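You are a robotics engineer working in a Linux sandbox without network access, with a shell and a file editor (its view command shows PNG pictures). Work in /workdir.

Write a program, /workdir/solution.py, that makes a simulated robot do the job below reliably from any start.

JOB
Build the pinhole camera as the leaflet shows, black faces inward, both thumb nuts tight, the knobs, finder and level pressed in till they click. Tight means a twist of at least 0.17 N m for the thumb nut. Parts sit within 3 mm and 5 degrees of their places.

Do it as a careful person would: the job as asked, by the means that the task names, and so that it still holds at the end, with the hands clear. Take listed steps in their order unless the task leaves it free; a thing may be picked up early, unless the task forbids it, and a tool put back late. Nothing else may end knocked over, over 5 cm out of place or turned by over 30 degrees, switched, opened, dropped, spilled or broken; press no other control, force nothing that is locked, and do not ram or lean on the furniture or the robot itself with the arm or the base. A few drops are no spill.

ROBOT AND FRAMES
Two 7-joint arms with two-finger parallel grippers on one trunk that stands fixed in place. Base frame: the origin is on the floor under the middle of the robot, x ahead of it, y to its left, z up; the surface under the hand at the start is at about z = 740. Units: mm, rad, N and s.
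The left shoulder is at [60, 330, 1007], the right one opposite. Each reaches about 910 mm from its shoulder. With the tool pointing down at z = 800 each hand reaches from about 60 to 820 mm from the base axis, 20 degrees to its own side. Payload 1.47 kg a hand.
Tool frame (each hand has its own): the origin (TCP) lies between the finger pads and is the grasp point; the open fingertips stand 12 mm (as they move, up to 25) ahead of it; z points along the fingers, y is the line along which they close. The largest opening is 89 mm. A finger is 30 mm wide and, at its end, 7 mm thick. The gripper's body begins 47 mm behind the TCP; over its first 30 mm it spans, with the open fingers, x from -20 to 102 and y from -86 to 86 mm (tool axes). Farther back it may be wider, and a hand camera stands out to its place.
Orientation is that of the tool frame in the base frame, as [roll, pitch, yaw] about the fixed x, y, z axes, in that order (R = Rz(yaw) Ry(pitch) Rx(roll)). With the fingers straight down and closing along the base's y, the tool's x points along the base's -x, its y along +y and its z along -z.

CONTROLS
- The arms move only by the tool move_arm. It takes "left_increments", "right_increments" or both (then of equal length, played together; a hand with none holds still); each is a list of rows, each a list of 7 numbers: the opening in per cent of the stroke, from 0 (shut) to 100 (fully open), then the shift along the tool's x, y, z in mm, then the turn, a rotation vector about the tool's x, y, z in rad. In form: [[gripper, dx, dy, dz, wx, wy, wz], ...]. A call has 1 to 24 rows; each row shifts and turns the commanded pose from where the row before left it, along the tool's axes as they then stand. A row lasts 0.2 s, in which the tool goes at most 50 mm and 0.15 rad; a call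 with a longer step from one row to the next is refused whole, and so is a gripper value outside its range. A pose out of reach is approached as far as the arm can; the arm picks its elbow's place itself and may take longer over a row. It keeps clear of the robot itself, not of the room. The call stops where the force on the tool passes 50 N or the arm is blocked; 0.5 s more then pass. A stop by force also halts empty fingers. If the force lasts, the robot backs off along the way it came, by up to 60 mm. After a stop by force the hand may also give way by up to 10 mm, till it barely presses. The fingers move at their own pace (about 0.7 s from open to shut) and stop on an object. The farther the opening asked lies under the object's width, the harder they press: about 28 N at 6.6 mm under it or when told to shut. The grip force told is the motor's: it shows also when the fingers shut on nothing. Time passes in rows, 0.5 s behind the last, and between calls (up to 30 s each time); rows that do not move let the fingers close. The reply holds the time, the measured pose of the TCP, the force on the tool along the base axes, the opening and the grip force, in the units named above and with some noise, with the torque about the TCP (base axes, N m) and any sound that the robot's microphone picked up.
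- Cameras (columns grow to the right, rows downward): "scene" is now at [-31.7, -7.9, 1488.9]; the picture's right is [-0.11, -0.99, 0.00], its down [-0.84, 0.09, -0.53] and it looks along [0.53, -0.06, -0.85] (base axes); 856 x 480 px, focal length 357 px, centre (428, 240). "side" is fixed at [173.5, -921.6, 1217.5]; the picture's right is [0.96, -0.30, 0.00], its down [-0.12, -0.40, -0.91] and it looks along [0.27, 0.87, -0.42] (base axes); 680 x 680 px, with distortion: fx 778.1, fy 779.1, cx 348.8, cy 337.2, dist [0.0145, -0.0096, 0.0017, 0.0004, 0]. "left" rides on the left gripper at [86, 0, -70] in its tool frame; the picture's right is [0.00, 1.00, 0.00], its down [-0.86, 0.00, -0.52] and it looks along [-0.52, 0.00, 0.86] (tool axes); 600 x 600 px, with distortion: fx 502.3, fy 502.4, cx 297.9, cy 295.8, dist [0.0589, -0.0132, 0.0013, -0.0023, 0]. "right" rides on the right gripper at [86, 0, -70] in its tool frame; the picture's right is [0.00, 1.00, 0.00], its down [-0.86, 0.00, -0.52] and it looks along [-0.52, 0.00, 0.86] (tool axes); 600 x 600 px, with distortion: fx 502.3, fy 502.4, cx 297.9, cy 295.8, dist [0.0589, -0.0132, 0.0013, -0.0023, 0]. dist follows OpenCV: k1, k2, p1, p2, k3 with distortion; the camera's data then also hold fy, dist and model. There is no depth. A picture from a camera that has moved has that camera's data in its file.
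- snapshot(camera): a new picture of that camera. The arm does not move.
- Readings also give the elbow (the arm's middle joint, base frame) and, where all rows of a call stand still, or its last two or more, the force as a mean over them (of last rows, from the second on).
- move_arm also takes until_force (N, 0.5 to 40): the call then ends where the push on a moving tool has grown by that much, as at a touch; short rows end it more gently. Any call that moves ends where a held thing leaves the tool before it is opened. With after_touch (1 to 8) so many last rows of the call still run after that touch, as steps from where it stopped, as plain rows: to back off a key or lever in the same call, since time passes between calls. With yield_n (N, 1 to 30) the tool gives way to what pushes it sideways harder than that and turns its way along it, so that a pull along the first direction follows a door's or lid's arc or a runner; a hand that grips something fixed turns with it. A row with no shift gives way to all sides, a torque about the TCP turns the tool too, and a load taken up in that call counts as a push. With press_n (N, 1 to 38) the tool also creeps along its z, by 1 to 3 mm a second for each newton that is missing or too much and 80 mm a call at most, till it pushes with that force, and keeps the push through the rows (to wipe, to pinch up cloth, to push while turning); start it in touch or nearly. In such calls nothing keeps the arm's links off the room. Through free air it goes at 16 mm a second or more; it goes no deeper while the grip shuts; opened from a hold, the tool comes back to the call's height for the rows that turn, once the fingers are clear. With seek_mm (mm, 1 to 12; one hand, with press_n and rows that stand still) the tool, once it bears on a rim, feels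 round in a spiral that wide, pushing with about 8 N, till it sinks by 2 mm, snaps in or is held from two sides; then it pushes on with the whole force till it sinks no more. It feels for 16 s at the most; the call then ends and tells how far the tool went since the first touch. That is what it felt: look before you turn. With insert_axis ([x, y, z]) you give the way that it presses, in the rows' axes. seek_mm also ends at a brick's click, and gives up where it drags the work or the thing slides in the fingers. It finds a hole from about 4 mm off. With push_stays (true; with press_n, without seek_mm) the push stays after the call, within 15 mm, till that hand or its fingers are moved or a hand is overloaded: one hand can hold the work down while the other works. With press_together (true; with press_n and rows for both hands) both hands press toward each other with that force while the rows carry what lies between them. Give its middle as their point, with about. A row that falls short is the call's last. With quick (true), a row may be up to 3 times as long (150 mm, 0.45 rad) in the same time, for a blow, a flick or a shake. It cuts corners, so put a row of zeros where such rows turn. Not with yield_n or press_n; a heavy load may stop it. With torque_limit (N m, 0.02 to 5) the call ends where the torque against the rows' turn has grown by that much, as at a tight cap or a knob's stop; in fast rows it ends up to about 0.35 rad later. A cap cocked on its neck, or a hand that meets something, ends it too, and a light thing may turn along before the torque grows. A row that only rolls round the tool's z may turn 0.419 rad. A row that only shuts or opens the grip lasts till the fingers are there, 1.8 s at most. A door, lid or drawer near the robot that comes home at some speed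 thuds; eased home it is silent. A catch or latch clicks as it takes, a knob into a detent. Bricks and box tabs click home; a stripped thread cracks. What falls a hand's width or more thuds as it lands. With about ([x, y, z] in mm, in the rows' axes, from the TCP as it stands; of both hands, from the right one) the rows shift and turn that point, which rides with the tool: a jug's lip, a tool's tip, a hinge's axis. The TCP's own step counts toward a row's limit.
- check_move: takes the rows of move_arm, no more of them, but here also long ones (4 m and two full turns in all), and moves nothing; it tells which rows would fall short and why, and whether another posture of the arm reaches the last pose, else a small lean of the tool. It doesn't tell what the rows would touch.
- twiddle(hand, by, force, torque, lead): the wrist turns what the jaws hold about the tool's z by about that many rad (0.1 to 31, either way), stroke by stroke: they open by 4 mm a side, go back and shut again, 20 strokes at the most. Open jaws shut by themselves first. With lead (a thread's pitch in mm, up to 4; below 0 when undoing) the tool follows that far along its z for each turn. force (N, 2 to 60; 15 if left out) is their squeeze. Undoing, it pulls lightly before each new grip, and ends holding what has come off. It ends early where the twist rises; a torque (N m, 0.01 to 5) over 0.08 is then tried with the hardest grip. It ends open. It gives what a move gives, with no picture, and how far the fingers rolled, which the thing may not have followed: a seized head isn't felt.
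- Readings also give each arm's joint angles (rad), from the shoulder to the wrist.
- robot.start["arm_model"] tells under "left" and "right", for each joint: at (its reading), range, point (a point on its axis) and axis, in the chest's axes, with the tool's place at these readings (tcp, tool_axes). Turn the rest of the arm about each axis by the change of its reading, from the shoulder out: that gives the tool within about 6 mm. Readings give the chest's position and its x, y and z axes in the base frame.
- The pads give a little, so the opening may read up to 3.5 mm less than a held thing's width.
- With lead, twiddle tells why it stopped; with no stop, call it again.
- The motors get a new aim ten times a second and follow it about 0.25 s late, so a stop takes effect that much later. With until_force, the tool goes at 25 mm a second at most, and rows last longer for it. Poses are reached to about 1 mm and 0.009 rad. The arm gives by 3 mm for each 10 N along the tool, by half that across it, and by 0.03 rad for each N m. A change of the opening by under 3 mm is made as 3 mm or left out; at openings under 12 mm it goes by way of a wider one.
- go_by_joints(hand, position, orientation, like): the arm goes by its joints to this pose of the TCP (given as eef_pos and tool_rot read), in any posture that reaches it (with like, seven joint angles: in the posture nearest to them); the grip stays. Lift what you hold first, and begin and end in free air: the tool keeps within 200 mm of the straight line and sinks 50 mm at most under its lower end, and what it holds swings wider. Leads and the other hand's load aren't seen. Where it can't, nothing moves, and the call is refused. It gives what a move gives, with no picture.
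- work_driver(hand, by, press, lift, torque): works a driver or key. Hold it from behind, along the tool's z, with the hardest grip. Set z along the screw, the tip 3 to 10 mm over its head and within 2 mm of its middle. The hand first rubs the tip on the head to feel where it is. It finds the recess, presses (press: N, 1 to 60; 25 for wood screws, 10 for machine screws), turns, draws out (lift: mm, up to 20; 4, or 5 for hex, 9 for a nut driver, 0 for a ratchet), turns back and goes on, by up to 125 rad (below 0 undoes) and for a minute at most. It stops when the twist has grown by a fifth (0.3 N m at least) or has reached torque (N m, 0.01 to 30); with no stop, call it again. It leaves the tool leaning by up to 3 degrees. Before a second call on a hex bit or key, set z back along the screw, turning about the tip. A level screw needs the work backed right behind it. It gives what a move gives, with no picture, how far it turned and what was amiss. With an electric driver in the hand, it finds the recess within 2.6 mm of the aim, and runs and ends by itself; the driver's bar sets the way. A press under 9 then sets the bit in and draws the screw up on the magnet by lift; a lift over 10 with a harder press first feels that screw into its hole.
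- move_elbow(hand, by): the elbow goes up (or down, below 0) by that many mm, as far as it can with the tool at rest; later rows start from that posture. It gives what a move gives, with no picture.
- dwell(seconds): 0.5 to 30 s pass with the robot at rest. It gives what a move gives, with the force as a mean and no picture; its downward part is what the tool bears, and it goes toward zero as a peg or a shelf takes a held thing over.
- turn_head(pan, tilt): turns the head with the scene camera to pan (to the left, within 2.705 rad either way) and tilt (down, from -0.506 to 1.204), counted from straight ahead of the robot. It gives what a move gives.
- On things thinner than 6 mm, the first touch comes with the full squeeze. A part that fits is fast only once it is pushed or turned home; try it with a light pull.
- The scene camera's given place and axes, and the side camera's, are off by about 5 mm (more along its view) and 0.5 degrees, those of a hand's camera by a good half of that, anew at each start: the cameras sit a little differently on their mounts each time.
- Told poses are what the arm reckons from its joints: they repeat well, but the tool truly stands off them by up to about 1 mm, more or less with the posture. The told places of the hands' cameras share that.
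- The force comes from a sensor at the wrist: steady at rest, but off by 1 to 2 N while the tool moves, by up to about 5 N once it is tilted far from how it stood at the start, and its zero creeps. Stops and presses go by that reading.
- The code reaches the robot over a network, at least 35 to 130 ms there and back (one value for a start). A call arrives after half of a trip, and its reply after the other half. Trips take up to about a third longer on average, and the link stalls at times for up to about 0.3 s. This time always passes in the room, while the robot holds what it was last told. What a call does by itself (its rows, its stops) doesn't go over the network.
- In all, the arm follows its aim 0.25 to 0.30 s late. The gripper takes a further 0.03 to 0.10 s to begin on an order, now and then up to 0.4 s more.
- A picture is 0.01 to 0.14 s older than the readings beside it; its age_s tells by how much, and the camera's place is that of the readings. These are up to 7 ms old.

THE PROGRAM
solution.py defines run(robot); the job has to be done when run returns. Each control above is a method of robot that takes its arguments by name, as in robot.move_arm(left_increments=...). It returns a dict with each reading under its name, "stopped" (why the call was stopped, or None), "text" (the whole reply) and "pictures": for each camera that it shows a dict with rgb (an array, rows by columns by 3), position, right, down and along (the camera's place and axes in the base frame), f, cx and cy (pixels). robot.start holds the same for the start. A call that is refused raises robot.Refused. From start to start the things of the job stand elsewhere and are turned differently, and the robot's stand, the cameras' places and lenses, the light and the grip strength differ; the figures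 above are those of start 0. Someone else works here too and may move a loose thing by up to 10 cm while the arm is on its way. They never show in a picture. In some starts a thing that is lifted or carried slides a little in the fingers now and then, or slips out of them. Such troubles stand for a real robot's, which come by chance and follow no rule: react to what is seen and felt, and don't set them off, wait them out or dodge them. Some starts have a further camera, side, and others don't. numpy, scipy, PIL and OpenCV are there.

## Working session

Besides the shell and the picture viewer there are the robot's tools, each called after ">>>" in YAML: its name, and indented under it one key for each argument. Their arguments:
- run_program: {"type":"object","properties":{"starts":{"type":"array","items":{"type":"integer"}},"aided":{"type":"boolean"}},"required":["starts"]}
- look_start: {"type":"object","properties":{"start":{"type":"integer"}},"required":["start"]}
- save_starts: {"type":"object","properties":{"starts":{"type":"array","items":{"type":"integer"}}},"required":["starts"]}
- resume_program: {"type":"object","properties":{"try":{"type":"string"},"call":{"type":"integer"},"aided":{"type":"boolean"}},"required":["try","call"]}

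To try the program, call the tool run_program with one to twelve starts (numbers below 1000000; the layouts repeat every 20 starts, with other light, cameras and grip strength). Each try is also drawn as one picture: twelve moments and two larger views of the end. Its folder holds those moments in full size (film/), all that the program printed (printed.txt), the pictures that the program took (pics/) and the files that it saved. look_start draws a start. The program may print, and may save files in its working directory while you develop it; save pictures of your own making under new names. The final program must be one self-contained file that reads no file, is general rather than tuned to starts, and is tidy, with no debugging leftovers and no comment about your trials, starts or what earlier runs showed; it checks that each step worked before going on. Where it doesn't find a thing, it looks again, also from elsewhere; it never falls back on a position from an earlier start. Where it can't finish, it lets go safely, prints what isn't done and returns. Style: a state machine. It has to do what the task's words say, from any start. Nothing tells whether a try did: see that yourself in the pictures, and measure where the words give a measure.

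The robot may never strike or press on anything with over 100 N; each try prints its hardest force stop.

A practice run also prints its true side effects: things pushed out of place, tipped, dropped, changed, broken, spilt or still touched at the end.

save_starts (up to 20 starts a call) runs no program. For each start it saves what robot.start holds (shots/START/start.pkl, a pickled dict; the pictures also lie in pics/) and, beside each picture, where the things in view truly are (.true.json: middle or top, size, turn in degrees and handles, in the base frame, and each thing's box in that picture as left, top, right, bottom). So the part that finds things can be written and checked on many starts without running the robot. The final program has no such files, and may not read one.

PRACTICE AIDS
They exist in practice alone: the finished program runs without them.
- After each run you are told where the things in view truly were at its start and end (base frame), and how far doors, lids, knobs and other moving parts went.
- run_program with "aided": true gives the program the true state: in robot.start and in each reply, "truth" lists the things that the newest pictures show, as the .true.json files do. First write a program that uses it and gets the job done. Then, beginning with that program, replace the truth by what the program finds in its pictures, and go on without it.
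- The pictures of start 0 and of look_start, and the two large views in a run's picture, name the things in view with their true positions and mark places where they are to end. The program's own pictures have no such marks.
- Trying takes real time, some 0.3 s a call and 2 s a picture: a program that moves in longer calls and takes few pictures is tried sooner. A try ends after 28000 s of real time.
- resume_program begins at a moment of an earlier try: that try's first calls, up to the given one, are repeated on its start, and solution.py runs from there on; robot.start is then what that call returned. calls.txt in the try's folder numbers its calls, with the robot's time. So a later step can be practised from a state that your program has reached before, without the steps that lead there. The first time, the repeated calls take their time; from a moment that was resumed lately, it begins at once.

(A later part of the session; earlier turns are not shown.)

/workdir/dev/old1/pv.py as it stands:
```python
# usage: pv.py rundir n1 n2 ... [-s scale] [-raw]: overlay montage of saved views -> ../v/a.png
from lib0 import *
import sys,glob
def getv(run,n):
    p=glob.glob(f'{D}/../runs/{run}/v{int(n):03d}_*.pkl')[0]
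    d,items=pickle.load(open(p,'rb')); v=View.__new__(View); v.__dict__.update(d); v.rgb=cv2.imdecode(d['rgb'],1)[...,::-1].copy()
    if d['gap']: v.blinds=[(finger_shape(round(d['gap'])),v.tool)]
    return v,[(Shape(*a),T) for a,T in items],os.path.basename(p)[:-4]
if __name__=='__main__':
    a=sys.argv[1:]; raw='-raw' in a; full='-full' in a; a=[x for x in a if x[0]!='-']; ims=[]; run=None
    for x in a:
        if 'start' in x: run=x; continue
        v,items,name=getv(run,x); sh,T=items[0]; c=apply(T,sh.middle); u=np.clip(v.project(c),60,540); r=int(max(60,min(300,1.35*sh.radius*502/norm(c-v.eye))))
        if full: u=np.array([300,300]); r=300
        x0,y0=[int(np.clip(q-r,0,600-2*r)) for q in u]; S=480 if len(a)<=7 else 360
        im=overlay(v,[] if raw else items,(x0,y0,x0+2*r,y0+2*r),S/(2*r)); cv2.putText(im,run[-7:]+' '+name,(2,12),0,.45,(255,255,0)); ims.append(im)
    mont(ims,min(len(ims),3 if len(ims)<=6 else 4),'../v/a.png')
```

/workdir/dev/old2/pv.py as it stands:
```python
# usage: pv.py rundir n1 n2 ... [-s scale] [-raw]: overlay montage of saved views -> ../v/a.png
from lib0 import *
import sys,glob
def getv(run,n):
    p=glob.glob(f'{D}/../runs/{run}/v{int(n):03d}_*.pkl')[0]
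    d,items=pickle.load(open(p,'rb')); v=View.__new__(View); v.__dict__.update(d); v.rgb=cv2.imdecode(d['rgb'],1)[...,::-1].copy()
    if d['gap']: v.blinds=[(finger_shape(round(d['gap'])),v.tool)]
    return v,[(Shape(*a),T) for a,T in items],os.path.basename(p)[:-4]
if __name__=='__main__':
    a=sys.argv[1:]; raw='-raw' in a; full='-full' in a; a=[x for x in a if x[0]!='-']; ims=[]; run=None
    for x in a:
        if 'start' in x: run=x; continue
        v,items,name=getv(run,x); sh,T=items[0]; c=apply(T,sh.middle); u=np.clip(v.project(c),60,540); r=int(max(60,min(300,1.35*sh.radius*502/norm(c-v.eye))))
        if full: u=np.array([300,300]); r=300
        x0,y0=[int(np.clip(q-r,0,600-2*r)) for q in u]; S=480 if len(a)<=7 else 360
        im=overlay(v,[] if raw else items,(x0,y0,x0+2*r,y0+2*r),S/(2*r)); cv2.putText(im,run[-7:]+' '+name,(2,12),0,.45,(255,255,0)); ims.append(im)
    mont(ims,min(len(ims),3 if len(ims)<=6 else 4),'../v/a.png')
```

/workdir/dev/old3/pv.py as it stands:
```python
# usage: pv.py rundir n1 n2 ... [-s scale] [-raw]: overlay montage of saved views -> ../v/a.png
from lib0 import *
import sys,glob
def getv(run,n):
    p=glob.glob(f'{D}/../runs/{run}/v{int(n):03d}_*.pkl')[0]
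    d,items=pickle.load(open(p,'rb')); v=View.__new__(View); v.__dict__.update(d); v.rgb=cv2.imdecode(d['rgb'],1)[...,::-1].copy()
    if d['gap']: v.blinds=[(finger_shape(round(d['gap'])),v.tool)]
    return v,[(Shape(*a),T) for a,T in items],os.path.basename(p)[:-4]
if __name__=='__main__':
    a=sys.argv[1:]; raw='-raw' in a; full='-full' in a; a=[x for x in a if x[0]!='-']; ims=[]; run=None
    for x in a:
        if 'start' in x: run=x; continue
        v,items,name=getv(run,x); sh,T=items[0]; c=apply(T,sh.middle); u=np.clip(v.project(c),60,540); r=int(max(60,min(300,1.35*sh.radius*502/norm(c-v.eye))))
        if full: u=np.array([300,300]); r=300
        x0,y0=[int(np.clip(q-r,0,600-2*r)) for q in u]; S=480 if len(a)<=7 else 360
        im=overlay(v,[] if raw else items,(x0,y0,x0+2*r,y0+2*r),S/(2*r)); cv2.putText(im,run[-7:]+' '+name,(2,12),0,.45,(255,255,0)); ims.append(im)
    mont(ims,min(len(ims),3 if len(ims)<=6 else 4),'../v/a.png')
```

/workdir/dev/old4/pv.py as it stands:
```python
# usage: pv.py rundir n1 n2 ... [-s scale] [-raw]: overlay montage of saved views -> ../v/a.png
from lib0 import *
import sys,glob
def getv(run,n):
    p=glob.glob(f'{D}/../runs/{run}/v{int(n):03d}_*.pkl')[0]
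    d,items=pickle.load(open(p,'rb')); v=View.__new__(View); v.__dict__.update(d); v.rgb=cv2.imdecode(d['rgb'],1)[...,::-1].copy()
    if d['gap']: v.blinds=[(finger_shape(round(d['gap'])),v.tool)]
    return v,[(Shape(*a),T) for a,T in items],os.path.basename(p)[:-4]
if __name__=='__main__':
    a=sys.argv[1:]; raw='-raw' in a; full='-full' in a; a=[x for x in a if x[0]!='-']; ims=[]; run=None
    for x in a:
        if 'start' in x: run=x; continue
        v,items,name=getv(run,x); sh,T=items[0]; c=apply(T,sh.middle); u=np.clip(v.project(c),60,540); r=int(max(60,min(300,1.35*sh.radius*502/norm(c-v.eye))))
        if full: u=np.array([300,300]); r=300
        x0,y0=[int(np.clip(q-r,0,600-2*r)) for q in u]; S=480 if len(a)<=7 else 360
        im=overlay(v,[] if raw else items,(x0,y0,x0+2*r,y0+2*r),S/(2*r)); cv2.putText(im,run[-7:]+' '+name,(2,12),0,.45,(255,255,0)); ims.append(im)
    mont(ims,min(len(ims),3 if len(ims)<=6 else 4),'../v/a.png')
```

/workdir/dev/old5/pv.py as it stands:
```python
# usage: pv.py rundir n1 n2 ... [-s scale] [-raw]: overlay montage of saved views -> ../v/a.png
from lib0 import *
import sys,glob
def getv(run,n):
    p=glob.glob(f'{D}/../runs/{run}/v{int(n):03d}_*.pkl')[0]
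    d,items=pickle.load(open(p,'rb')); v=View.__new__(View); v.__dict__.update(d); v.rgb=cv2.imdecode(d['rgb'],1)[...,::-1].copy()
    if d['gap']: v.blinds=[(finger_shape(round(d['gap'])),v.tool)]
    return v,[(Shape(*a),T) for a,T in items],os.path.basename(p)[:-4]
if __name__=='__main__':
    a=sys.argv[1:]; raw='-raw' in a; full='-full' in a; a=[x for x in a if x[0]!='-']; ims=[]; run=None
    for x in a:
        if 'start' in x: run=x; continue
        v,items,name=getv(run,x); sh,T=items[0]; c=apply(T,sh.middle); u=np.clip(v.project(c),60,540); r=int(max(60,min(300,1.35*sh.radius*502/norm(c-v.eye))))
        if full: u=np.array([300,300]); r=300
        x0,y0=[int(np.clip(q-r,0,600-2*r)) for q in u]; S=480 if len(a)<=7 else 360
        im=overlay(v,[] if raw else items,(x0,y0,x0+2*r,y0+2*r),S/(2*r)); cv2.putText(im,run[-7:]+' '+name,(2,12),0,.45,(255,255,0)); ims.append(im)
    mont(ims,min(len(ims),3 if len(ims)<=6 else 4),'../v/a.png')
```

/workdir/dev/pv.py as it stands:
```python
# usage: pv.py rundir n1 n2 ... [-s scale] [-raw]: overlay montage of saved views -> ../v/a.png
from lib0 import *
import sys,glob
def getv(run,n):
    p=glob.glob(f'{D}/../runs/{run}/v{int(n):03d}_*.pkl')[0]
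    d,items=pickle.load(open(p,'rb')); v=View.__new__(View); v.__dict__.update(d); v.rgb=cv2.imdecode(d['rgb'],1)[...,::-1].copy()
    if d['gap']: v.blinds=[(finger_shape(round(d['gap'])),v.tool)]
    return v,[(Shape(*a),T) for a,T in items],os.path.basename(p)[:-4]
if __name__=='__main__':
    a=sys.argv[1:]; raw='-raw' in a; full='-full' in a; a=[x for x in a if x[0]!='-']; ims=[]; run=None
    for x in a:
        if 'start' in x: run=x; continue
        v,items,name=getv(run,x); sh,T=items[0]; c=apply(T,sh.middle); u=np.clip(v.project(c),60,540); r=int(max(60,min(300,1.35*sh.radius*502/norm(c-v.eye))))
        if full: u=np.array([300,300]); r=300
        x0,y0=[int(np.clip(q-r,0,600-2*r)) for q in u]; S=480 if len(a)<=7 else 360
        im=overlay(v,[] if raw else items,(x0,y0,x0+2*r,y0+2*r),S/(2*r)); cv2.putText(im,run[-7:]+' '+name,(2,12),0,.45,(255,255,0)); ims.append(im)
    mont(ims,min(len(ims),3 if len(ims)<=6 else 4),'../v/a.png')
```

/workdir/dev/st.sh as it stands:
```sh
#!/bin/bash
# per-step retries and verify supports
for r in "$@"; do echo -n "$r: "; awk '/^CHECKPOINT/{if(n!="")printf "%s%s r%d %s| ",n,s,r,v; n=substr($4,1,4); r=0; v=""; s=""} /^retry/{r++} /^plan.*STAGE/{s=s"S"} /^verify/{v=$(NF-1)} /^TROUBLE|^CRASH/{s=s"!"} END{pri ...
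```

```bash
cd /workdir/dev; ./st.sh 026_start{53,54,55,56,57,58,59,45,60,61,62,63}; cat > ls.sh <<'E'
#!/bin/bash
# ls.sh run step [width]: log of one step, compact
awk -v s="$2" '/^CHECKPOINT/{on=($3==s)} on' /workdir/runs/$1/log.txt | grep -v '^== ' | grep -Ev "${4:-^$}" | sed 's/^STOPPED move_arm stopped in row.*changed by as much.*/stop/; s/^pic v0*\([0-9]*\).*/#\1/; s/^CHECKPOINT/CK/' | cut -c1-${3:-150} | tr '\n' '|'; echo
E
chmod +x ls.sh; ./ls.sh 026_start53 8 130 '^load|^host|^stop|^STOPPED|^lowered|^retry'; ./ls.sh 026_start62 8 130 '^load|^host|^stop|^STOPPED|^lowered|^retry'
```

```text
026_start53: roll r0 0.81| roll r0 0.81| baff r0 0.90| baff r0 0.92| film r0 0.80| spoo r0 0.75| end r0 0.70| end r0 0.75| fronS!!! r37 0.48| wind r0 0.98| pinh r0 0.72| top r0 0.82| thum r0 0.69| thum!!!!S r3 0.59| knob r0 | knob r0 | knobS! r0 0.66| knob r0 0.50| leve r2 0.66| find r0 0.74| shut! r0 0.58
026_start54: roll r0 0.86| roll r0 0.79| baff r0 0.94| baff r0 0.94| film r2 0.75| spoo r0 0.90| end r0 0.68| end r0 0.72| fron r0 0.68| wind r0 0.97| pinh r0 0.63| top r0 0.86| thum r0 0.83| thum r2 0.78| knob r0 | knob r0 | knob r0 0.68| knobS r0 0.65| leve!! r0 0.72| findS r0 0.83| shut r0 0.71
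026_start55: roll r0 0.83| roll r0 0.82| baff r0 0.52| baff r0 0.43| film r1 0.75| spoo r0 0.72| end r0 0.77| end r0 0.68| fronSS r0 0.75| wind r1 0.98| pinh r0 0.69| top r0 0.84| thum r0 0.74| thum! r0 0.72| knob r0 | knob r0 | knobS r0 0.80| knob! r0 0.60| leve r0 0.71| find r0 0.77| shut r0 0.71
026_start56: roll r0 0.85| roll r0 0.90| baff r0 0.96| baff r1 0.87| film r0 0.73| spoo r0 0.85| end r0 0.75| end r0 0.76| fron r0 0.65| wind r0 0.95| pinh r1 0.62| top!!!!!!!!! r4 0.31
026_start57: roll r0 0.80| roll r0 0.78| baff r0 0.44| baff r0 0.57| film r0 0.69| spoo!!!!!!!!! r0 
026_start58: roll r0 0.68| roll r0 0.90| baff r1 0.73| baff r0 0.97| film r0 0.70| spoo r0 0.88| end r0 0.67| end r0 0.78| fron r0 0.83| wind r0 0.99| pinh r0 0.77| top r0 0.83| thum r2 0.76| thum r0 0.80| knob r0 | knob r0 | knobSSS!S!S r0 0.75| knob r0 0.81| leve r0 0.73| find!!!!!!!!! r0 
026_start59: roll r0 0.74| roll! r0 0.79| baff r0 0.65| baff r0 0.91| film r0 0.64| spoo r0 0.88| end r0 0.67| end r0 0.81| fron r0 0.72| wind r0 0.98| pinh!! r12 0.85| top! r0 0.84| thum r0 0.80| thum r0 0.85| knob r0 | knob r0 | knobS!!S r0 0.67| knob r1 0.66| leve r0 0.78| find!!!!!!!!! r0 
026_start45: roll r0 0.90| roll r0 0.87| baff r2 0.90| baff r0 0.93| film r0 0.78| spoo! r0 0.74| end r0 0.69| end r0 0.70| fron r1 0.70| wind r0 0.96| pinh r0 0.43| top!!!!!!!!! r8 0.27
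026_start60: roll r0 0.82| roll! r0 0.66| baff! r0 0.89| baff r0 0.91| film r0 0.76| spoo r0 0.84| end r0 0.78| end!! r0 0.51| fron r0 0.73| wind r0 0.98| pinh r0 0.61| top r0 0.89| thum r0 0.83| thum!!!SS r0 0.74| knob r0 | knob r0 | knobS r0 0.71| knobS r0 0.58| leve r0 0.73| find r0 0.95| shut r0 0.66
026_start61: roll r0 0.63| roll r0 0.67| baff r0 0.58| baff r0 0.47| film r0 0.74| spoo r1 0.74| end r0 0.79| end r0 0.73| fronSS r0 0.76| wind r0 0.97| pinh r0 0.78| top r0 0.82| thum r6 0.77| thum!!!!!!!!! r0 0.12
026_start62: roll r0 0.77| roll r0 0.74| baff r0 0.96| baff r0 0.96| film r0 0.79| spoo r0 0.76| end r0 0.87| end r0 0.68| fronS! r6 0.55| wind r0 0.98| pinh r0 0.73| top r1 0.87| thum r0 0.80| thum r0 0.76| knob r0 | knob r0 | knobS! r0 0.59| knobS r0 0.77| leve r0 0.69| find! r0 0.81| shut!!!!!!!!! r0 
026_start63: roll r0 0.88| roll r0 0.76| baff r0 0.93| baff r0 0.94| film r0 0.69| spoo r0 0.83| end r0 0.80| end r0 0.53| fron r0 0.69| wind r0 0.99| pinh r0 0.76| top r2 0.86| thum r0 0.78| thum r2 0.76| knob r0 | knob! r0 | knob r0 | knobSSSSS!S!!!!!!!! r0 
CK step 8 front panel call 234|leaning 0.70 0.71 (0.19 0.01)|told apart (-8.13 -2.30)|inspect front panel moved [-0.4 -0.7 0.1] 0.19 zz 0.00 merit 1.52 0.85 0.66 -1.03|#36|leaning 0.65 0.65 (0.12 0.00)|told apart (-3.80 -2.16)|inspect front panel moved [-1.5 -0.5 0.0] 180.00 zz 0.00 merit 1.42 0.82 0.60 -1.05|#37|plan front panel STAGE left 10.02 tip [0.0 9.4 40.8] tilts 29.94 60.00 gap 53.80 early 0.00|approach front panel moved [0.3 0.0 -0.1] 0.22 zz 0.00 merit 1.48 0.80 0.68 -1.24|#38|gap 38.10 37.80 [0.2 0.5 2.3]|loose [-0.5 -0.0 0.3] [-0.1 0.3] 0.61 95.92|lead 1.21 needs 20.97|#39|leaning 0.62 0.66 (1.74 0.00)|inspect front panel moved [0.1 0.1 0.0] 0.13 zz 1.00 merit 1.28 0.66 0.62 -1.07|#40|leaning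 0.63 0.65 (0.43 0.00)|inspect front panel moved [0.1 -0.3 -0.2] 0.24 zz 1.00 merit 1.38 0.75 0.63 -1.13|#41|plan front panel  left 1.75 tip [0.0 0.0 49.0] tilts 0.23 0.00 gap 34 early 0.00|approach front panel moved [1.1 0.9 0.0] 0.27 zz 1.00 merit 1.53 0.92 0.63 -0.36|#42|gap 18.00 18 [-0.1 -0.2 -0.2]|loose [-0.3 -0.1 0.0] [-0.3 -0.7] 0.56 54.34|lead 2.13 needs 12.93|base [-0.2 -0.8 0.0] 0.07 0.53 50.48|base moved? [-0.2 -0.8 0.0] (0.53 51.39)|#43|base [0.1 0.5 0.0] 0.07 0.52 47.59|base moved? [0.1 0.5 0.0] (0.52 47.60)|#44|aligned [0.3 0.2] [-0.3 0.3 -0.2]|loose [-0.5 0.0 0.0] [-0.0 0.6] 0.54 51.57|lead 4.56 needs 11.91|base [0.2 0.2 0.0] -0.09 0.51 46.61|base moved? [0.2 0.3 0.0] (0.51 46.60)|#45|loose [-0.5 -0.0 -0.0] [0.0 0.4] 0.54 51.05|lead 3.31 needs 11.97|base [-0.1 -0.5 0.0] 0.12 0.52 48.19|base moved? [-0.1 -0.6 0.0] (0.52 47.62)|#46|loose [0.9 0.0 0.3] [0.1 -0.2] 0.56 54.03|lead 1.85 needs 12.58|base [0.1 0.4 0.0] 0.03 0.51 46.14|base moved? [0.1 0.4 0.0] (0.51 46.18)|#47|TROUBLE unjam the front panel sticks 66.4 mm over its seat|seek front panel [359.7 82.6 774.9] 1.00 1.52 0.77 0.74|#48|leaning 0.66 0.66 (0.52 0.00)|inspect front panel moved [0.6 -0.1 -0.1] 0.31 zz 1.00 merit 1.54 0.88 0.66 -1.39|#49|leaning 0.63 0.63 (0.48 0.00)|inspect front panel moved [0.4 -0.0 -0.2] 0.59 zz 1.00 merit 1.42 0.80 0.63 -1.17|#50|plan front panel  left 1.66 tip [0.0 0.0 49.0] tilts 0.06 0.00 gap 34 early 0.00|approach front panel moved [-0.3 1.3 -0.0] 0.57 zz 1.00 merit 1.44 0.95 0.52 -0.35|#51|gap 18.00 18 [-0.1 -0.1 -0.1]|loose [-1.1 0.0 0.0] [-0.0 -0.6] 0.57 57.74|lead 8.24 needs 12.45|base [-1.2 -0.7 -0.0] 0.14 0.24 -27.05|base moved? [-2.5 3.4 -0.0] (0.57 60.28)|#52|base [-0.1 0.6 0.0] -0.02 0.60 69.63|#53|aligned [-0.4 -0.5] [-0.2 -0.1 0.2]|loose [1.5 0.0 -2.9] [-0.1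 -3.0] 0.56 61.64|lead 11.90 needs 6.84|#54|lead 5.64 needs 7.08|#55||base [-0.1 -0.4 0.0] -0.04 0.59 68.66|#56|base [-0.0 -0.3 0.0] 0.14 0.47 38.56|base moved? [-0.0 -0.3 0.0] (0.47 38.07)|#57|base [-0.2 -0.1 0.0] 0.06 0.43 22.91|base moved? [-0.2 -0.1 0.0] (0.43 22.86)|#58|TROUBLE unjam the front panel sticks 35.0 mm over its seat|seek front panel [361.3 80.7 774.9] 1.00 1.51 0.78 0.73|#59|leaning 0.64 0.64 (0.16 0.00)|inspect front panel moved [0.2 -0.1 -0.0] 0.57 zz 1.00 merit 1.48 0.84 0.64 -1.50|#60|leaning 0.61 0.61 (0.57 0.00)|inspect front panel moved [0.1 -0.2 -0.1] 0.70 zz 1.00 merit 1.34 0.73 0.61 -1.20|#61|plan front panel  left 1.57 tip [0.0 0.0 49.0] tilts 0.20 0.00 gap 34 early 0.00|approach front panel moved [-0.7 -1.0 0.0] 0.47 zz 1.00 merit 1.40 0.94 0.54 -0.28|#62|gap 18.00 18 [-0.4 0.0 -0.2]|loose [-0.2 0.1 -0.0] [0.1 -1.5] 0.61 63.55|lead 14.65 needs 3.58|#63|lead -7.57 needs 12.59|#64||base [-0.5 -0.1 0.0] -0.04 0.54 68.46|base moved? [-0.5 -0.1 0.0] (0.53 67.91)|#65|base [0.2 -0.5 0.0] -0.09 0.52 60.60|base moved? [0.2 -0.5 0.0] (0.52 60.65)|#66|aligned [0.2 0.2] [-0.0 -0.3 0.2]|loose [-0.2 -0.0 -0.0] [0.1 -0.1] 0.57 59.02|lead 3.48 needs 13.37|base [-0.0 0.2 0.0] -0.04 0.54 61.90|base moved? [-0.0 0.2 0.0] (0.54 61.90)|#67|base [0.2 -0.2 -0.0] 0.06 0.47 40.95|base moved? [0.2 -0.2 -0.0] (0.47 40.96)|#68|base [-0.2 0.2 0.0] -0.01 0.48 42.09|base moved? [-0.2 0.2 0.0] (0.48 42.05)|#69|TROUBLE unjam the front panel sticks 60.1 mm over its seat|seek front panel [360.8 76.4 774.9] 1.00 1.51 0.77 0.74|#70|leaning 0.64 0.64 (0.55 0.00)|inspect front panel moved [0.7 0.1 -0.0] 0.57 zz 1.00 merit 1.49 0.85 0.64 -1.50|#71|leaning 0.58 0.62 (0.94 0.00)|inspect front panel moved [0.4 -0.1 -0.2] 0.63 zz 1.00 merit 1.31 0.73 0.58 -1.19|#72|plan front panel  left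 1.57 tip [0.0 0.0 49.0] tilts 0.16 0.00 gap 34 early 0.00|approach front panel moved [-0.7 -1.0 0.0] 0.50 zz 1.00 merit 1.45 0.94 0.54 -0.36|#73|gap 18.00 18 [-0.3 -0.2 -0.4]|loose [-1.0 0.0 -0.0] [-0.0 0.2] 0.59 56.28|lead 11.41 needs 11.49|base [0.1 0.2 0.0] 0.15 0.50 59.96|base moved? [0.1 0.2 0.0] (0.50 60.12)|#74|base [-0.2 -0.1 0.0] -0.10 0.50 50.29|base moved? [-0.2 -0.1 0.0] (0.50 50.47)|#75|aligned [0.4 0.4] [-0.2 -0.1 -0.2]|loose [1.9 0.1 0.5] [-0.0 4.5] 0.60 64.68|lead 23.35 needs 5.86|#76|lead 25.84 needs 5.17|#77|SLID|base [0.0 -0.3 0.0] 0.04 0.51 52.39|base moved? [0.0 -0.3 0.0] (0.51 52.45)|#78|base [0.2 0.1 0.0] 0.07 0.44 62.31|base moved? [0.2 0.1 0.0] (0.44 62.28)|verify [0.8 0.4 -2.0] [0.5 0.3 -0.2] 0.48 28.28|#79|
CK step 8 front panel call 253|leaning 0.72 0.74 (0.46 0.01)|told apart (-3.17 -1.04)|inspect front panel moved [-0.2 -1.7 0.2] 179.74 zz 0.01 merit 1.38 0.80 0.58 -1.11|#38|leaning 0.70 0.70 (0.04 0.00)|told apart (-8.87 -7.11)|inspect front panel moved [0.2 -1.9 0.1] 179.97 zz 0.00 merit 1.42 0.81 0.61 -1.06|#39|plan front panel STAGE left 10.58 tip [0.0 9.4 40.8] tilts 29.88 60.00 gap 53.80 early 0.00|approach front panel moved [0.0 0.3 0.1] 0.29 zz 0.00 merit 1.48 0.82 0.66 -1.23|#40|gap 38.00 37.80 [0.9 1.4 0.9]|SOUND heard thud|TROUBLE carry the part has slipped out of the fingers|seek front panel [408.7 359.7 774.8] 1.00 1.55 0.81 0.74|#41|leaning 0.70 0.70 (0.21 0.00)|inspect front panel moved [0.1 -0.5 -0.0] 0.24 zz 1.00 merit 1.57 0.86 0.70 -1.44|#42|plan front panel  left 1.74 tip [0.0 0.0 49.0] tilts 0.25 0.00 gap 34 early 0.00|approach front panel moved [-0.8 -0.8 0.0] 0.11 zz 1.00 merit 1.48 0.90 0.62 -0.34|#43|gap 18.00 18 [0.1 0.3 0.4]|loose [-0.2 0.2 -0.0] [0.2 1.0] 0.62 55.80|lead 6.25 needs 12.37|base [0.1 -1.0 0.0] -0.54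 0.58 74.54|#44|base [-0.0 0.1 0.0] -0.14 0.56 65.92|#45|aligned [0.2 0.1] [0.1 -0.1 -0.1]|loose [-0.5 -0.0 -0.0] [-0.0 0.3] 0.66 60.68|lead 9.45 needs 12.51|base [0.1 0.3 0.0] 0.01 0.56 65.23|#46|loose [-0.8 -0.0 -0.0] [-0.0 0.7] 0.65 62.27|lead 12.06 needs 12.53|base [-0.0 -0.2 0.0] 0.05 0.56 68.16|#47|base [-0.1 0.0 0.0] 0.06 0.52 92.28|base moved? [-0.1 0.0 0.0] (0.53 92.42)|verify [0.5 0.8 0.4] [0.3 -0.2 -0.2] 0.55 31.35|#48|
```

```bash
cd /workdir/dev; grep -n -B1 -A1 'inspect front' ../runs/026_start55/log.txt ../runs/026_start61/log.txt | cut -d/ -f3- | cut -c1-130; python pv.py 026_start53 36 37 40 026_start62 38 39 41 -raw
```

```text
026_start55/log.txt-264-told apart (-2.01 1.30)
026_start55/log.txt:265:inspect front panel moved [-2.3 0.2 0.0] 179.79 zz 0.01 merit 1.41 0.80 0.61 -1.16
026_start55/log.txt-266-pic v037_inspect
--
026_start55/log.txt-268-told apart (-5.36 4.81)
026_start55/log.txt:269:inspect front panel moved [-2.0 0.1 0.3] 179.83 zz 0.00 merit 1.41 0.80 0.61 -1.09
026_start55/log.txt-270-pic v038_inspect
--
026_start55/log.txt-288-told apart (-8.00 -2.14)
026_start55/log.txt:289:inspect front panel moved [-0.1 2.0 0.1] 179.80 zz -0.00 merit 1.46 0.86 0.60 -1.02
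026_start55/log.txt-290-pic v041_inspect
--
026_start55/log.txt-292-told apart (-3.82 -12.32)
026_start55/log.txt:293:inspect front panel moved [-0.4 2.1 0.2] 179.85 zz 0.01 merit 1.50 0.85 0.65 -1.08
026_start55/log.txt-294-pic v042_inspect
--
026_start55/log.txt-311-leaning 0.75 0.76 (0.73 0.00)
026_start55/log.txt:312:inspect front panel moved [0.5 0.6 0.0] 0.10 zz 1.00 merit 1.35 0.60 0.75 -0.95
026_start55/log.txt-313-pic v045_inspect
026_start55/log.txt-314-leaning 0.71 0.73 (0.37 0.00)
026_start55/log.txt:315:inspect front panel moved [0.7 0.8 0.2] 0.13 zz 1.00 merit 1.46 0.75 0.71 -1.16
026_start55/log.txt-316-pic v046_inspect
--
026_start61/log.txt-268-told apart (-3.80 -0.87)
026_start61/log.txt:269:inspect front panel moved [0.2 0.2 0.2] 179.85 zz 0.00 merit 1.43 0.81 0.62 -1.09
026_start61/log.txt-270-pic v039_inspect
--
026_start61/log.txt-272-told apart (-10.32 -7.99)
026_start61/log.txt:273:inspect front panel moved [0.1 0.0 -0.1] 179.83 zz 0.00 merit 1.40 0.82 0.58 -1.01
026_start61/log.txt-274-pic v040_inspect
--
026_start61/log.txt-297-told apart (-2.60 -1.14)
026_start61/log.txt:298:inspect front panel moved [-0.5 -2.0 0.1] 0.19 zz 0.00 merit 1.48 0.81 0.67 -1.07
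026_start61/log.txt-299-pic v045_inspect
--
026_start61/log.txt-301-told apart (-2.43 -7.45)
026_start61/log.txt:302:inspect front panel moved [-1.3 -2.6 -0.1] 179.83 zz 0.00 merit 1.58 0.85 0.73 -1.05
026_start61/log.txt-303-pic v046_inspect
--
026_start61/log.txt-320-leaning 0.73 0.74 (0.75 0.00)
026_start61/log.txt:321:inspect front panel moved [-0.1 -0.7 0.0] 0.17 zz 1.00 merit 1.37 0.64 0.73 -0.77
026_start61/log.txt-322-pic v049_inspect
026_start61/log.txt:323:inspect front panel moved [0.1 -0.6 -0.1] 0.17 zz 1.00 merit 1.52 0.74 0.78 -0.73
026_start61/log.txt-324-pic v050_inspect
```

View /workdir/v/a.png

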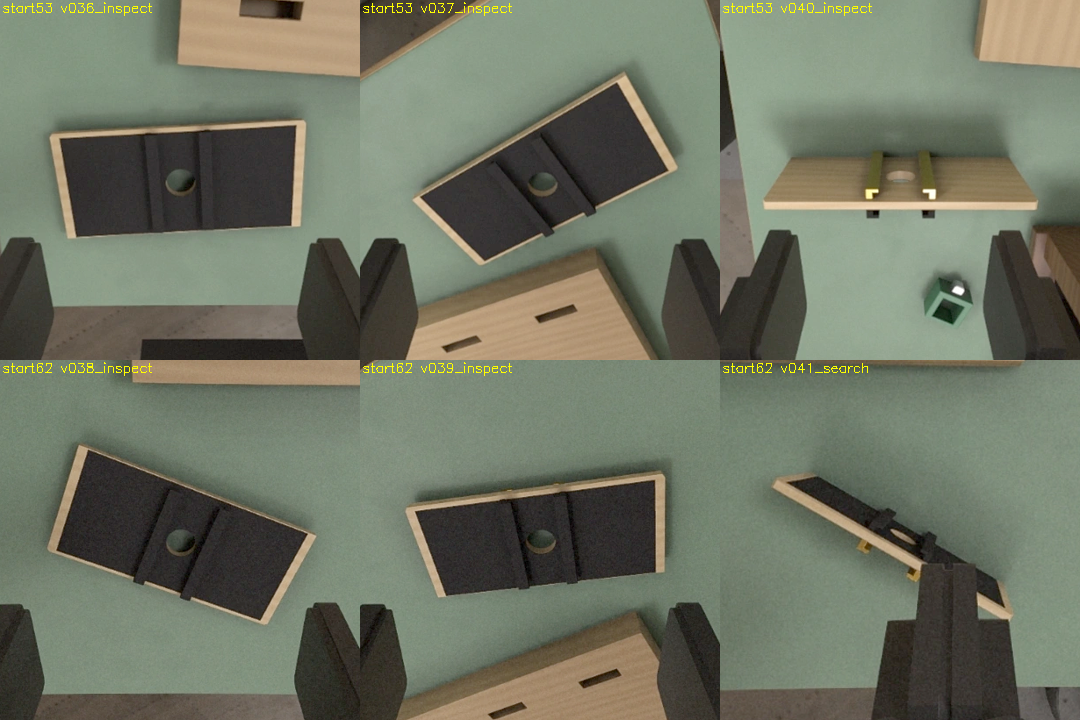

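```bash
cd /workdir/dev; for s in 56 45; do ./ls.sh 026_start$s 11 130 '^host|^STOPPED' | cut -c1-2600; done; for s in 54 62 63; do ./ls.sh 026_start$s 11 130 '^host|^STOPPED|^base|^lead'| cut -c1-1200; done
```

```text
CK step 11 top plate call 354|told apart (9.66 -3.82)|inspect top plate moved [0.4 0.1 0.1] 0.23 zz 1.00 merit 1.65 0.87 0.78 -0.51|#55|plan top plate  right 3.10 tip [0.0 0.0 -4.0] tilts 0.20 0.00 gap 72 early 8.00|approach top plate moved [0.5 -2.4 0.0] 0.45 zz 1.00 merit 1.05 0.86 0.49 0.10|#56|gap 56.00 56 [-0.3 -0.3 -0.2]|load [-0.4 -0.0 -0.2] [-0.0 -0.3] 0.22 -15.97|loose [2.2 -0.1 -2.6] [-0.4 0.5] 0.88 79.08|lead 95.17 needs 4.96|#57|load [-0.2 -0.0 -0.1] [0.0 -0.1] 0.23 -15.55|load [-0.1 -0.0 0.0] [-0.1 -0.1] 0.86 76.07|lead 90.77 needs 4.95|#58|SLID|base [0.0 0.0 0.0] 0.00 0.00 0|base moved? [0.0 0.0 0.0] (0.00 0)|base [1.8 -0.8 -0.0] 0.50 0.34 22.66|base moved? [1.8 -0.9 -0.0] (0.34 21.98)|#59|#60|load [-0.1 0.0 -0.0] [0.1 0.1] 0.87 77.18|base [0.0 0.0 0.0] 0.00 0.00 0|base moved? [0.0 0.0 0.0] (0.00 0)|#61|aligned [-0.3 0.5] [-0.1 -0.1 -0.1]|lowered 19.45 [-0.9 0.7] [-0.3 -0.5 0.2]|load [-0.1 0.1 -0.0] [0.0 0.1] 0.14 -20.24|loose [-2.6 -0.0 0.0] [0.2 0.0] 0.88 79.24|lead 100.12 needs 3.93|#62|load [0.0 0.3 -0.1] [-0.1 0.3] 0.18 -13.64|load [-0.4 0.0 -0.1] [0.0 -0.2] 0.17 -20.91|lead -6.64 needs 4.04|#63||base [0.0 0.0 0.0] 0.00 0.00 0|base moved? [0.0 0.0 0.0] (0.00 0)|base [-0.1 -0.2 0.0] 0.09 0.32 19.32|base moved? [-0.1 -0.2 0.0] (0.32 19.02)|#64|#65|retry 1 missed [-1.1 1.2] aim [0.0 0.0]|lowered 10.59 [-0.8 -0.2] [-0.9 0.6 3.2]|retry 2 missed [-0.8 -0.2] aim [0.2 0.0]|lowered 10.59 [0.3 -0.1] [-1.1 2.1 4.6]|retry 3 missed [0.3 -0.1] aim [-0.2 0.5]|lowered 9.89 [-0.6 1.3] [0.0 -1.3 -0.1]|retry 4 missed [-0.6 1.3] aim [-0.2 0.2]|lowered 9.49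 [-0.5 -0.1] [1.0 -0.8 2.4]|base [-0.1 0.7 -0.0] -0.26 0.24 -0.20|base moved? [-3.2 -2.2 0.0] (0.25 -4.86)|verify [-0.2 0.7 4.9] [0.0 -0.1 1.0] 0.35 14.40|#66|base [-0.4 0.8 0.0] -0.38 0.43 20.65|base moved? [-2.3 -0.0 0.0] (0.59 69.52)|verify [-0.3 0.5 1.3] [0.1 -0.1 -0.3] 0.29 2.87|#67|touch 10.47|pressed 10.47 [-0.7 -0.2 0.3]|base [-0.0 -0.1 0.0] 0.18 0.64 88.72|verify [-0.1 0.1 1.1] [-0.0 -0.1 -0.6] 0.29 4.78|#68|base [1.2 0.7 0.0] -0.18 0.53 42.58|base moved? [1.4 -0.6 0.0] (0.50 48.88)|verify [-0.2 -0.1 2.5] [0.2 -0.0 0.0] 0.31 5.63|#69|TROUBLE verify the top plate isn't seen on its seat|base [-0.3 -0.6 0.0] 0.03 0.14 -42.99|base moved? [0.2 -0.9 0.0] (0.14 -37.80)|seek top plate [524.1 -119.7 758.0] 1.00 1.29 0.96 0.33|#70|leaning 0.52 0.50 (10.02 0.10)|told apart (-4.21 1.17)|inspect top plate moved [-13.8 4.8 -0.0] 178.60 zz 1.00 merit 1.70 0.98 0.72 -1.16|#71|TROUBLE make_plan no way to take the top plate|leaning 0.48 0.48 (0.08 0.01)|told apart (0.00 0.00)|inspect top plate NOT FOUND [-5.4 -8.
CK step 11 top plate call 353|told apart (9.65 -3.65)|inspect top plate moved [-1.6 -0.3 0.0] 0.07 zz 1.00 merit 1.81 0.87 0.94 -0.52|#57|plan top plate  right 3.12 tip [0.0 0.0 -4.0] tilts 0.05 0.00 gap 72 early 8.00|approach top plate moved [0.1 0.0 0.1] 0.12 zz 1.00 merit 1.69 0.90 0.79 -0.47|#58|gap 56.00 56 [0.4 -0.7 0.4]|load [0.1 0.1 -0.1] [-0.0 0.2] 0.85 74.62|loose [0.1 0.1 0.0] [0.0 0.1] 0.88 78.06|lead 3.47 needs 16.99|base [0.0 0.0 0.0] 0.00 0.00 0|base moved? [0.0 0.0 0.0] (0.00 0)|base [-1.1 -0.3 -0.0] 0.74 0.31 11.19|base moved? [-1.2 -0.2 -0.0] (0.31 11.82)|base [-0.3 -0.3 0.0] 0.88 0.32 19.39|base moved? [-0.3 -0.3 0.0] (0.32 19.48)|#59|#60|load [0.1 -0.0 -0.0] [0.0 -0.0] 0.86 75.46|base [0.0 0.0 0.0] 0.00 0.00 0|base moved? [0.0 0.0 0.0] (0.00 0)|#61|aligned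 [-0.2 0.2] [0.0 0.1 -0.2]|lowered 10.41 [-0.4 0.7] [-0.5 -0.5 3.4]|load [-0.1 0.0 -0.1] [0.0 -0.1] 0.16 -18.77|base [0.0 0.0 0.0] 0.00 0.00 0|base moved? [0.0 0.0 0.0] (0.00 0)|#62|retry 1 missed [-0.3 0.7] aim [0.2 0.0]|lowered 9.56 [-0.1 -0.6] [1.6 -0.2 1.9]|retry 2 missed [-0.1 -0.6] aim [0.2 0.0]|lowered 9.56 [-0.1 0.4] [0.0 -0.9 2.3]|retry 3 missed [-0.1 0.4] aim [0.8 0.0]|lowered 10.06 [1.0 1.0] [0.2 1.5 3.3]|retry 4 missed [1.0 1.0] aim [0.8 0.0]|lowered 9.76 [0.7 0.5] [0.7 -3.8 2.3]|load [0.1 -0.0 -0.1] [0.0 -0.1] 0.16 -18.95|base [0.0 0.0 0.0] 0.00 0.00 0|base moved? [0.0 0.0 0.0] (0.00 0)|#63|retry 5 missed [0.7 0.5] aim [-0.8 0.0]|lowered 9.52 [-1.2 0.6] [-0.4 -2.7 3.0]|retry 6 missed [-1.2 0.6] aim [0.8 -0.2]|lowered 9.62 [0.6 0.1] [0.9 2.0 2.9]|retry 7 missed [0.6 0.1] aim [-0.8 -0.2]|lowered 9.92 [-1.5 -1.7] [1.4 -3.7 1.1]|retry 8 missed [-1.5 -1.7] aim [-0.8 -0.2]|lowered 9.42 [-0.8 -0.1] [0.8 1.9 2.3]|base [0.1 0.7 0.0] 0.28 0.37 6.06|base moved? [-1.6 0.6 0.0] (0.37 5.10)|verify [-1.1 0.9 4.6] [0.0 -0.6 1.0] 0.30 6.77|#64|base [-0.4 0.8 -0.0] 0.08 0.37 12.97|base moved? [-1.9 1.3 0.0] (0.69 86.54)|verify [-0.4 0.6 0.4] [0.2 -0.1 0.1] 0.36 19.03|#65|touch 9.37|pressed 9.37 [-0.3 -1.0 1.0]|base [-0.3 0.1 0.0] 0.09 0.59 71.68|verify [-0.4 0.7 0.6] [-0.1 -0.1 0.1] 0.39 26.48|#66|base [0.2 -0.1 0.0] -0.09 0.50 44.97|base moved? [0.2 -0.1 0.0] (0.50 45.08)|verify [-0.3 -0.1 1.5] [0.1 0.1 0.1] 0.27 -0.26|#67|TROUBLE verify the top plate isn't seen on its seat|base [0.6 -0.6 0.0] -0.23 0.19 -37.07|base moved? [1.1 -0.5 0.0] (0.19 -34.14)|seek top plate [431.6 123.8 758.0] 1.00 1.47 0.97 0.49|#68|leaning 0.62 0.77 (18.08 0.17)|told apart (1.17 -5.41)|inspect top plate moved [2.1 -7.6 17.4] 9.57 zz 0.99 merit 1.67 0.90 0.77 -0.72|#69|TROUBLE make_plan no way to take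 the top p
CK step 11 top plate call 330|told apart (9.64 -3.60)|inspect top plate moved [-1.7 -0.9 0.0] 0.18 zz 1.00 merit 1.76 0.89 0.88 -0.56|#51|plan top plate  right 3.12 tip [0.0 0.0 -4.0] tilts 0.06 0.00 gap 72 early 8.00|approach top plate moved [0.4 -0.5 0.1] 0.06 zz 1.00 merit 1.61 0.87 0.78 -0.34|#52|gap 55.90 56 [-0.3 0.2 -0.3]|load [-0.4 0.5 -0.2] [-0.0 0.1] 0.77 62.58|loose [-0.7 0.6 -0.0] [0.9 0.3] 0.82 73.44|#53|#54|load [0.1 -0.0 -0.1] [0.0 -0.0] 0.81 68.78|#55|aligned [-0.1 -0.2] [-0.2 -0.2 -0.1]|lowered 7.57 [0.3 -0.5] [-0.2 -0.1 -0.5]|verify [-0.4 -0.7 1.0] [0.1 0.5 -0.3] 0.86 86.37|#56|
CK step 11 top plate call 382|told apart (9.57 -3.28)|inspect top plate moved [-1.0 0.2 0.0] 0.10 zz 1.00 merit 1.73 0.90 0.84 -0.59|#60|plan top plate  right 3.13 tip [0.0 0.0 -4.0] tilts 0.06 0.00 gap 72 early 8.00|approach top plate moved [-0.2 0.1 0.1] 0.14 zz 1.00 merit 1.71 0.87 0.83 -0.47|#61|gap 56.00 56 [0.2 0.1 0.4]|load [0.1 0.2 0.1] [-0.1 -0.1] 0.22 -5.47|loose [-0.2 -0.3 2.3] [0.0 0.5] 0.82 70.82|#62|load [0.2 0.2 0.1] [-0.0 0.0] 0.36 12.06|load [-0.0 0.0 0.0] [-0.0 -0.0] 0.85 76.02|#63|SLID|#64|#65|load [0.0 0.0 0.1] [-0.0 -0.1] 0.85 74.82|#66|aligned [-0.1 0.0] [-0.0 0.1 -0.2]|lowered 16.58 [-0.3 -0.1] [-0.1 0.0 0.0]|load [-0.0 -0.0 0.0] [0.0 0.0] 0.84 74.80|loose [-0.0 -0.0 0.0] [0.1 0.0] 0.85 75.55|#67|#68|retry 1 missed [-0.7 -0.6] aim [0.0 0.0]|lowered 8.07 [-0.2 -0.4] [0.0 0.0 -0.6]|verify [-0.3 0.1 0.2] [0.2 0.0 -0.1] 0.87 83.94|#69|
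CK step 11 top plate call 327|told apart (9.67 -4.08)|inspect top plate moved [-2.1 -1.0 0.0] 0.26 zz 1.00 merit 1.73 0.92 0.81 -0.54|#50|plan top plate  right 3.17 tip [0.0 0.0 -4.0] tilts 0.09 0.00 gap 72 early 8.00|approach top plate moved [0.0 0.3 0.1] 0.17 zz 1.00 merit 1.66 0.90 0.78 -0.37|#51|gap 56.10 56 [0.2 -0.5 0.0]|load [-0.3 0.2 -0.1] [0.0 -0.0] 0.79 65.82|loose [-0.5 0.3 -0.0] [-0.2 0.2] 0.84 72.83|#52|#53|load [0.0 -0.0 -0.0] [0.0 -0.0] 0.80 66.58|#54|aligned [-0.5 0.0] [-0.2 -0.2 0.1]|lowered 17.31 [-0.8 0.1] [0.4 -0.2 0.5]|load [0.1 -0.0 -0.1] [-0.0 0.1] 0.81 68.38|loose [-0.0 0.1 -0.0] [0.1 0.3] 0.85 75.49|#55|#56|retry 1 missed [-1.1 0.6] aim [0.0 0.0]|lowered 16.66 [-0.2 0.0] [0.0 -0.4 0.0]|retry 2 missed [-0.2 0.0] aim [0.5 0.0]|lowered 8.16 [0.2 -0.8] [0.2 -0.1 -0.3]|verify [0.1 -0.5 1.0] [0.0 0.3 0.2] 0.86 83.32|#57|
```

```bash
cd /workdir/dev; python pv.py 026_start45 59 60 62 026_start56 59 62 64 -full; grep -h '^base' <(awk '/^CHECKPOINT/{on=($3==11)} on' ../runs/026_start{54,62,63,53,55,58}/log.txt) | grep -v '0.00 0.00 0\|moved' | tr '\n' '|'
```

```text
base [0.3 -0.4 0.0] -0.44 0.34 21.46|base [-0.4 -0.4 0.0] -0.22 0.62 17.19|base [-0.1 0.5 -0.0] 0.14 0.28 6.44|base [0.7 0.6 0.0] -0.03 0.37 32.51|base [-0.8 -0.1 0.0] 0.16 0.28 4.08|base [-0.1 -0.6 0.0] -0.12 0.37 29.09|base [0.0 0.4 0.0] 0.77 0.69 22.14|base [0.0 -1.2 -0.0] 0.16 0.26 2.75|base [-0.3 -0.1 -0.0] 0.26 0.32 15.01|base [1.0 -0.6 -0.0] -0.24 0.67 41.65|base [-0.6 -0.5 -0.0] 0.14 0.26 5.69|base [-1.3 0.2 -0.0] 0.39 0.29 9.41|base [-0.5 0.2 0.0] -0.01 0.58 40.54|base [-1.0 -0.6 0.0] 0.00 0.59 17.53|base [-0.3 0.1 0.0] -0.65 0.40 33.70|base [-0.1 0.3 0.0] 0.24 0.56 16.39|base [-1.1 -0.2 -0.0] 0.59 0.43 35.84|base [0.4 0.1 0.0] -0.20 0.63 17.67|base [-0.6 -0.4 -0.0] -0.09 0.38 26.83|base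 [0.5 0.3 -0.0] 0.13 0.74 21.48|
```

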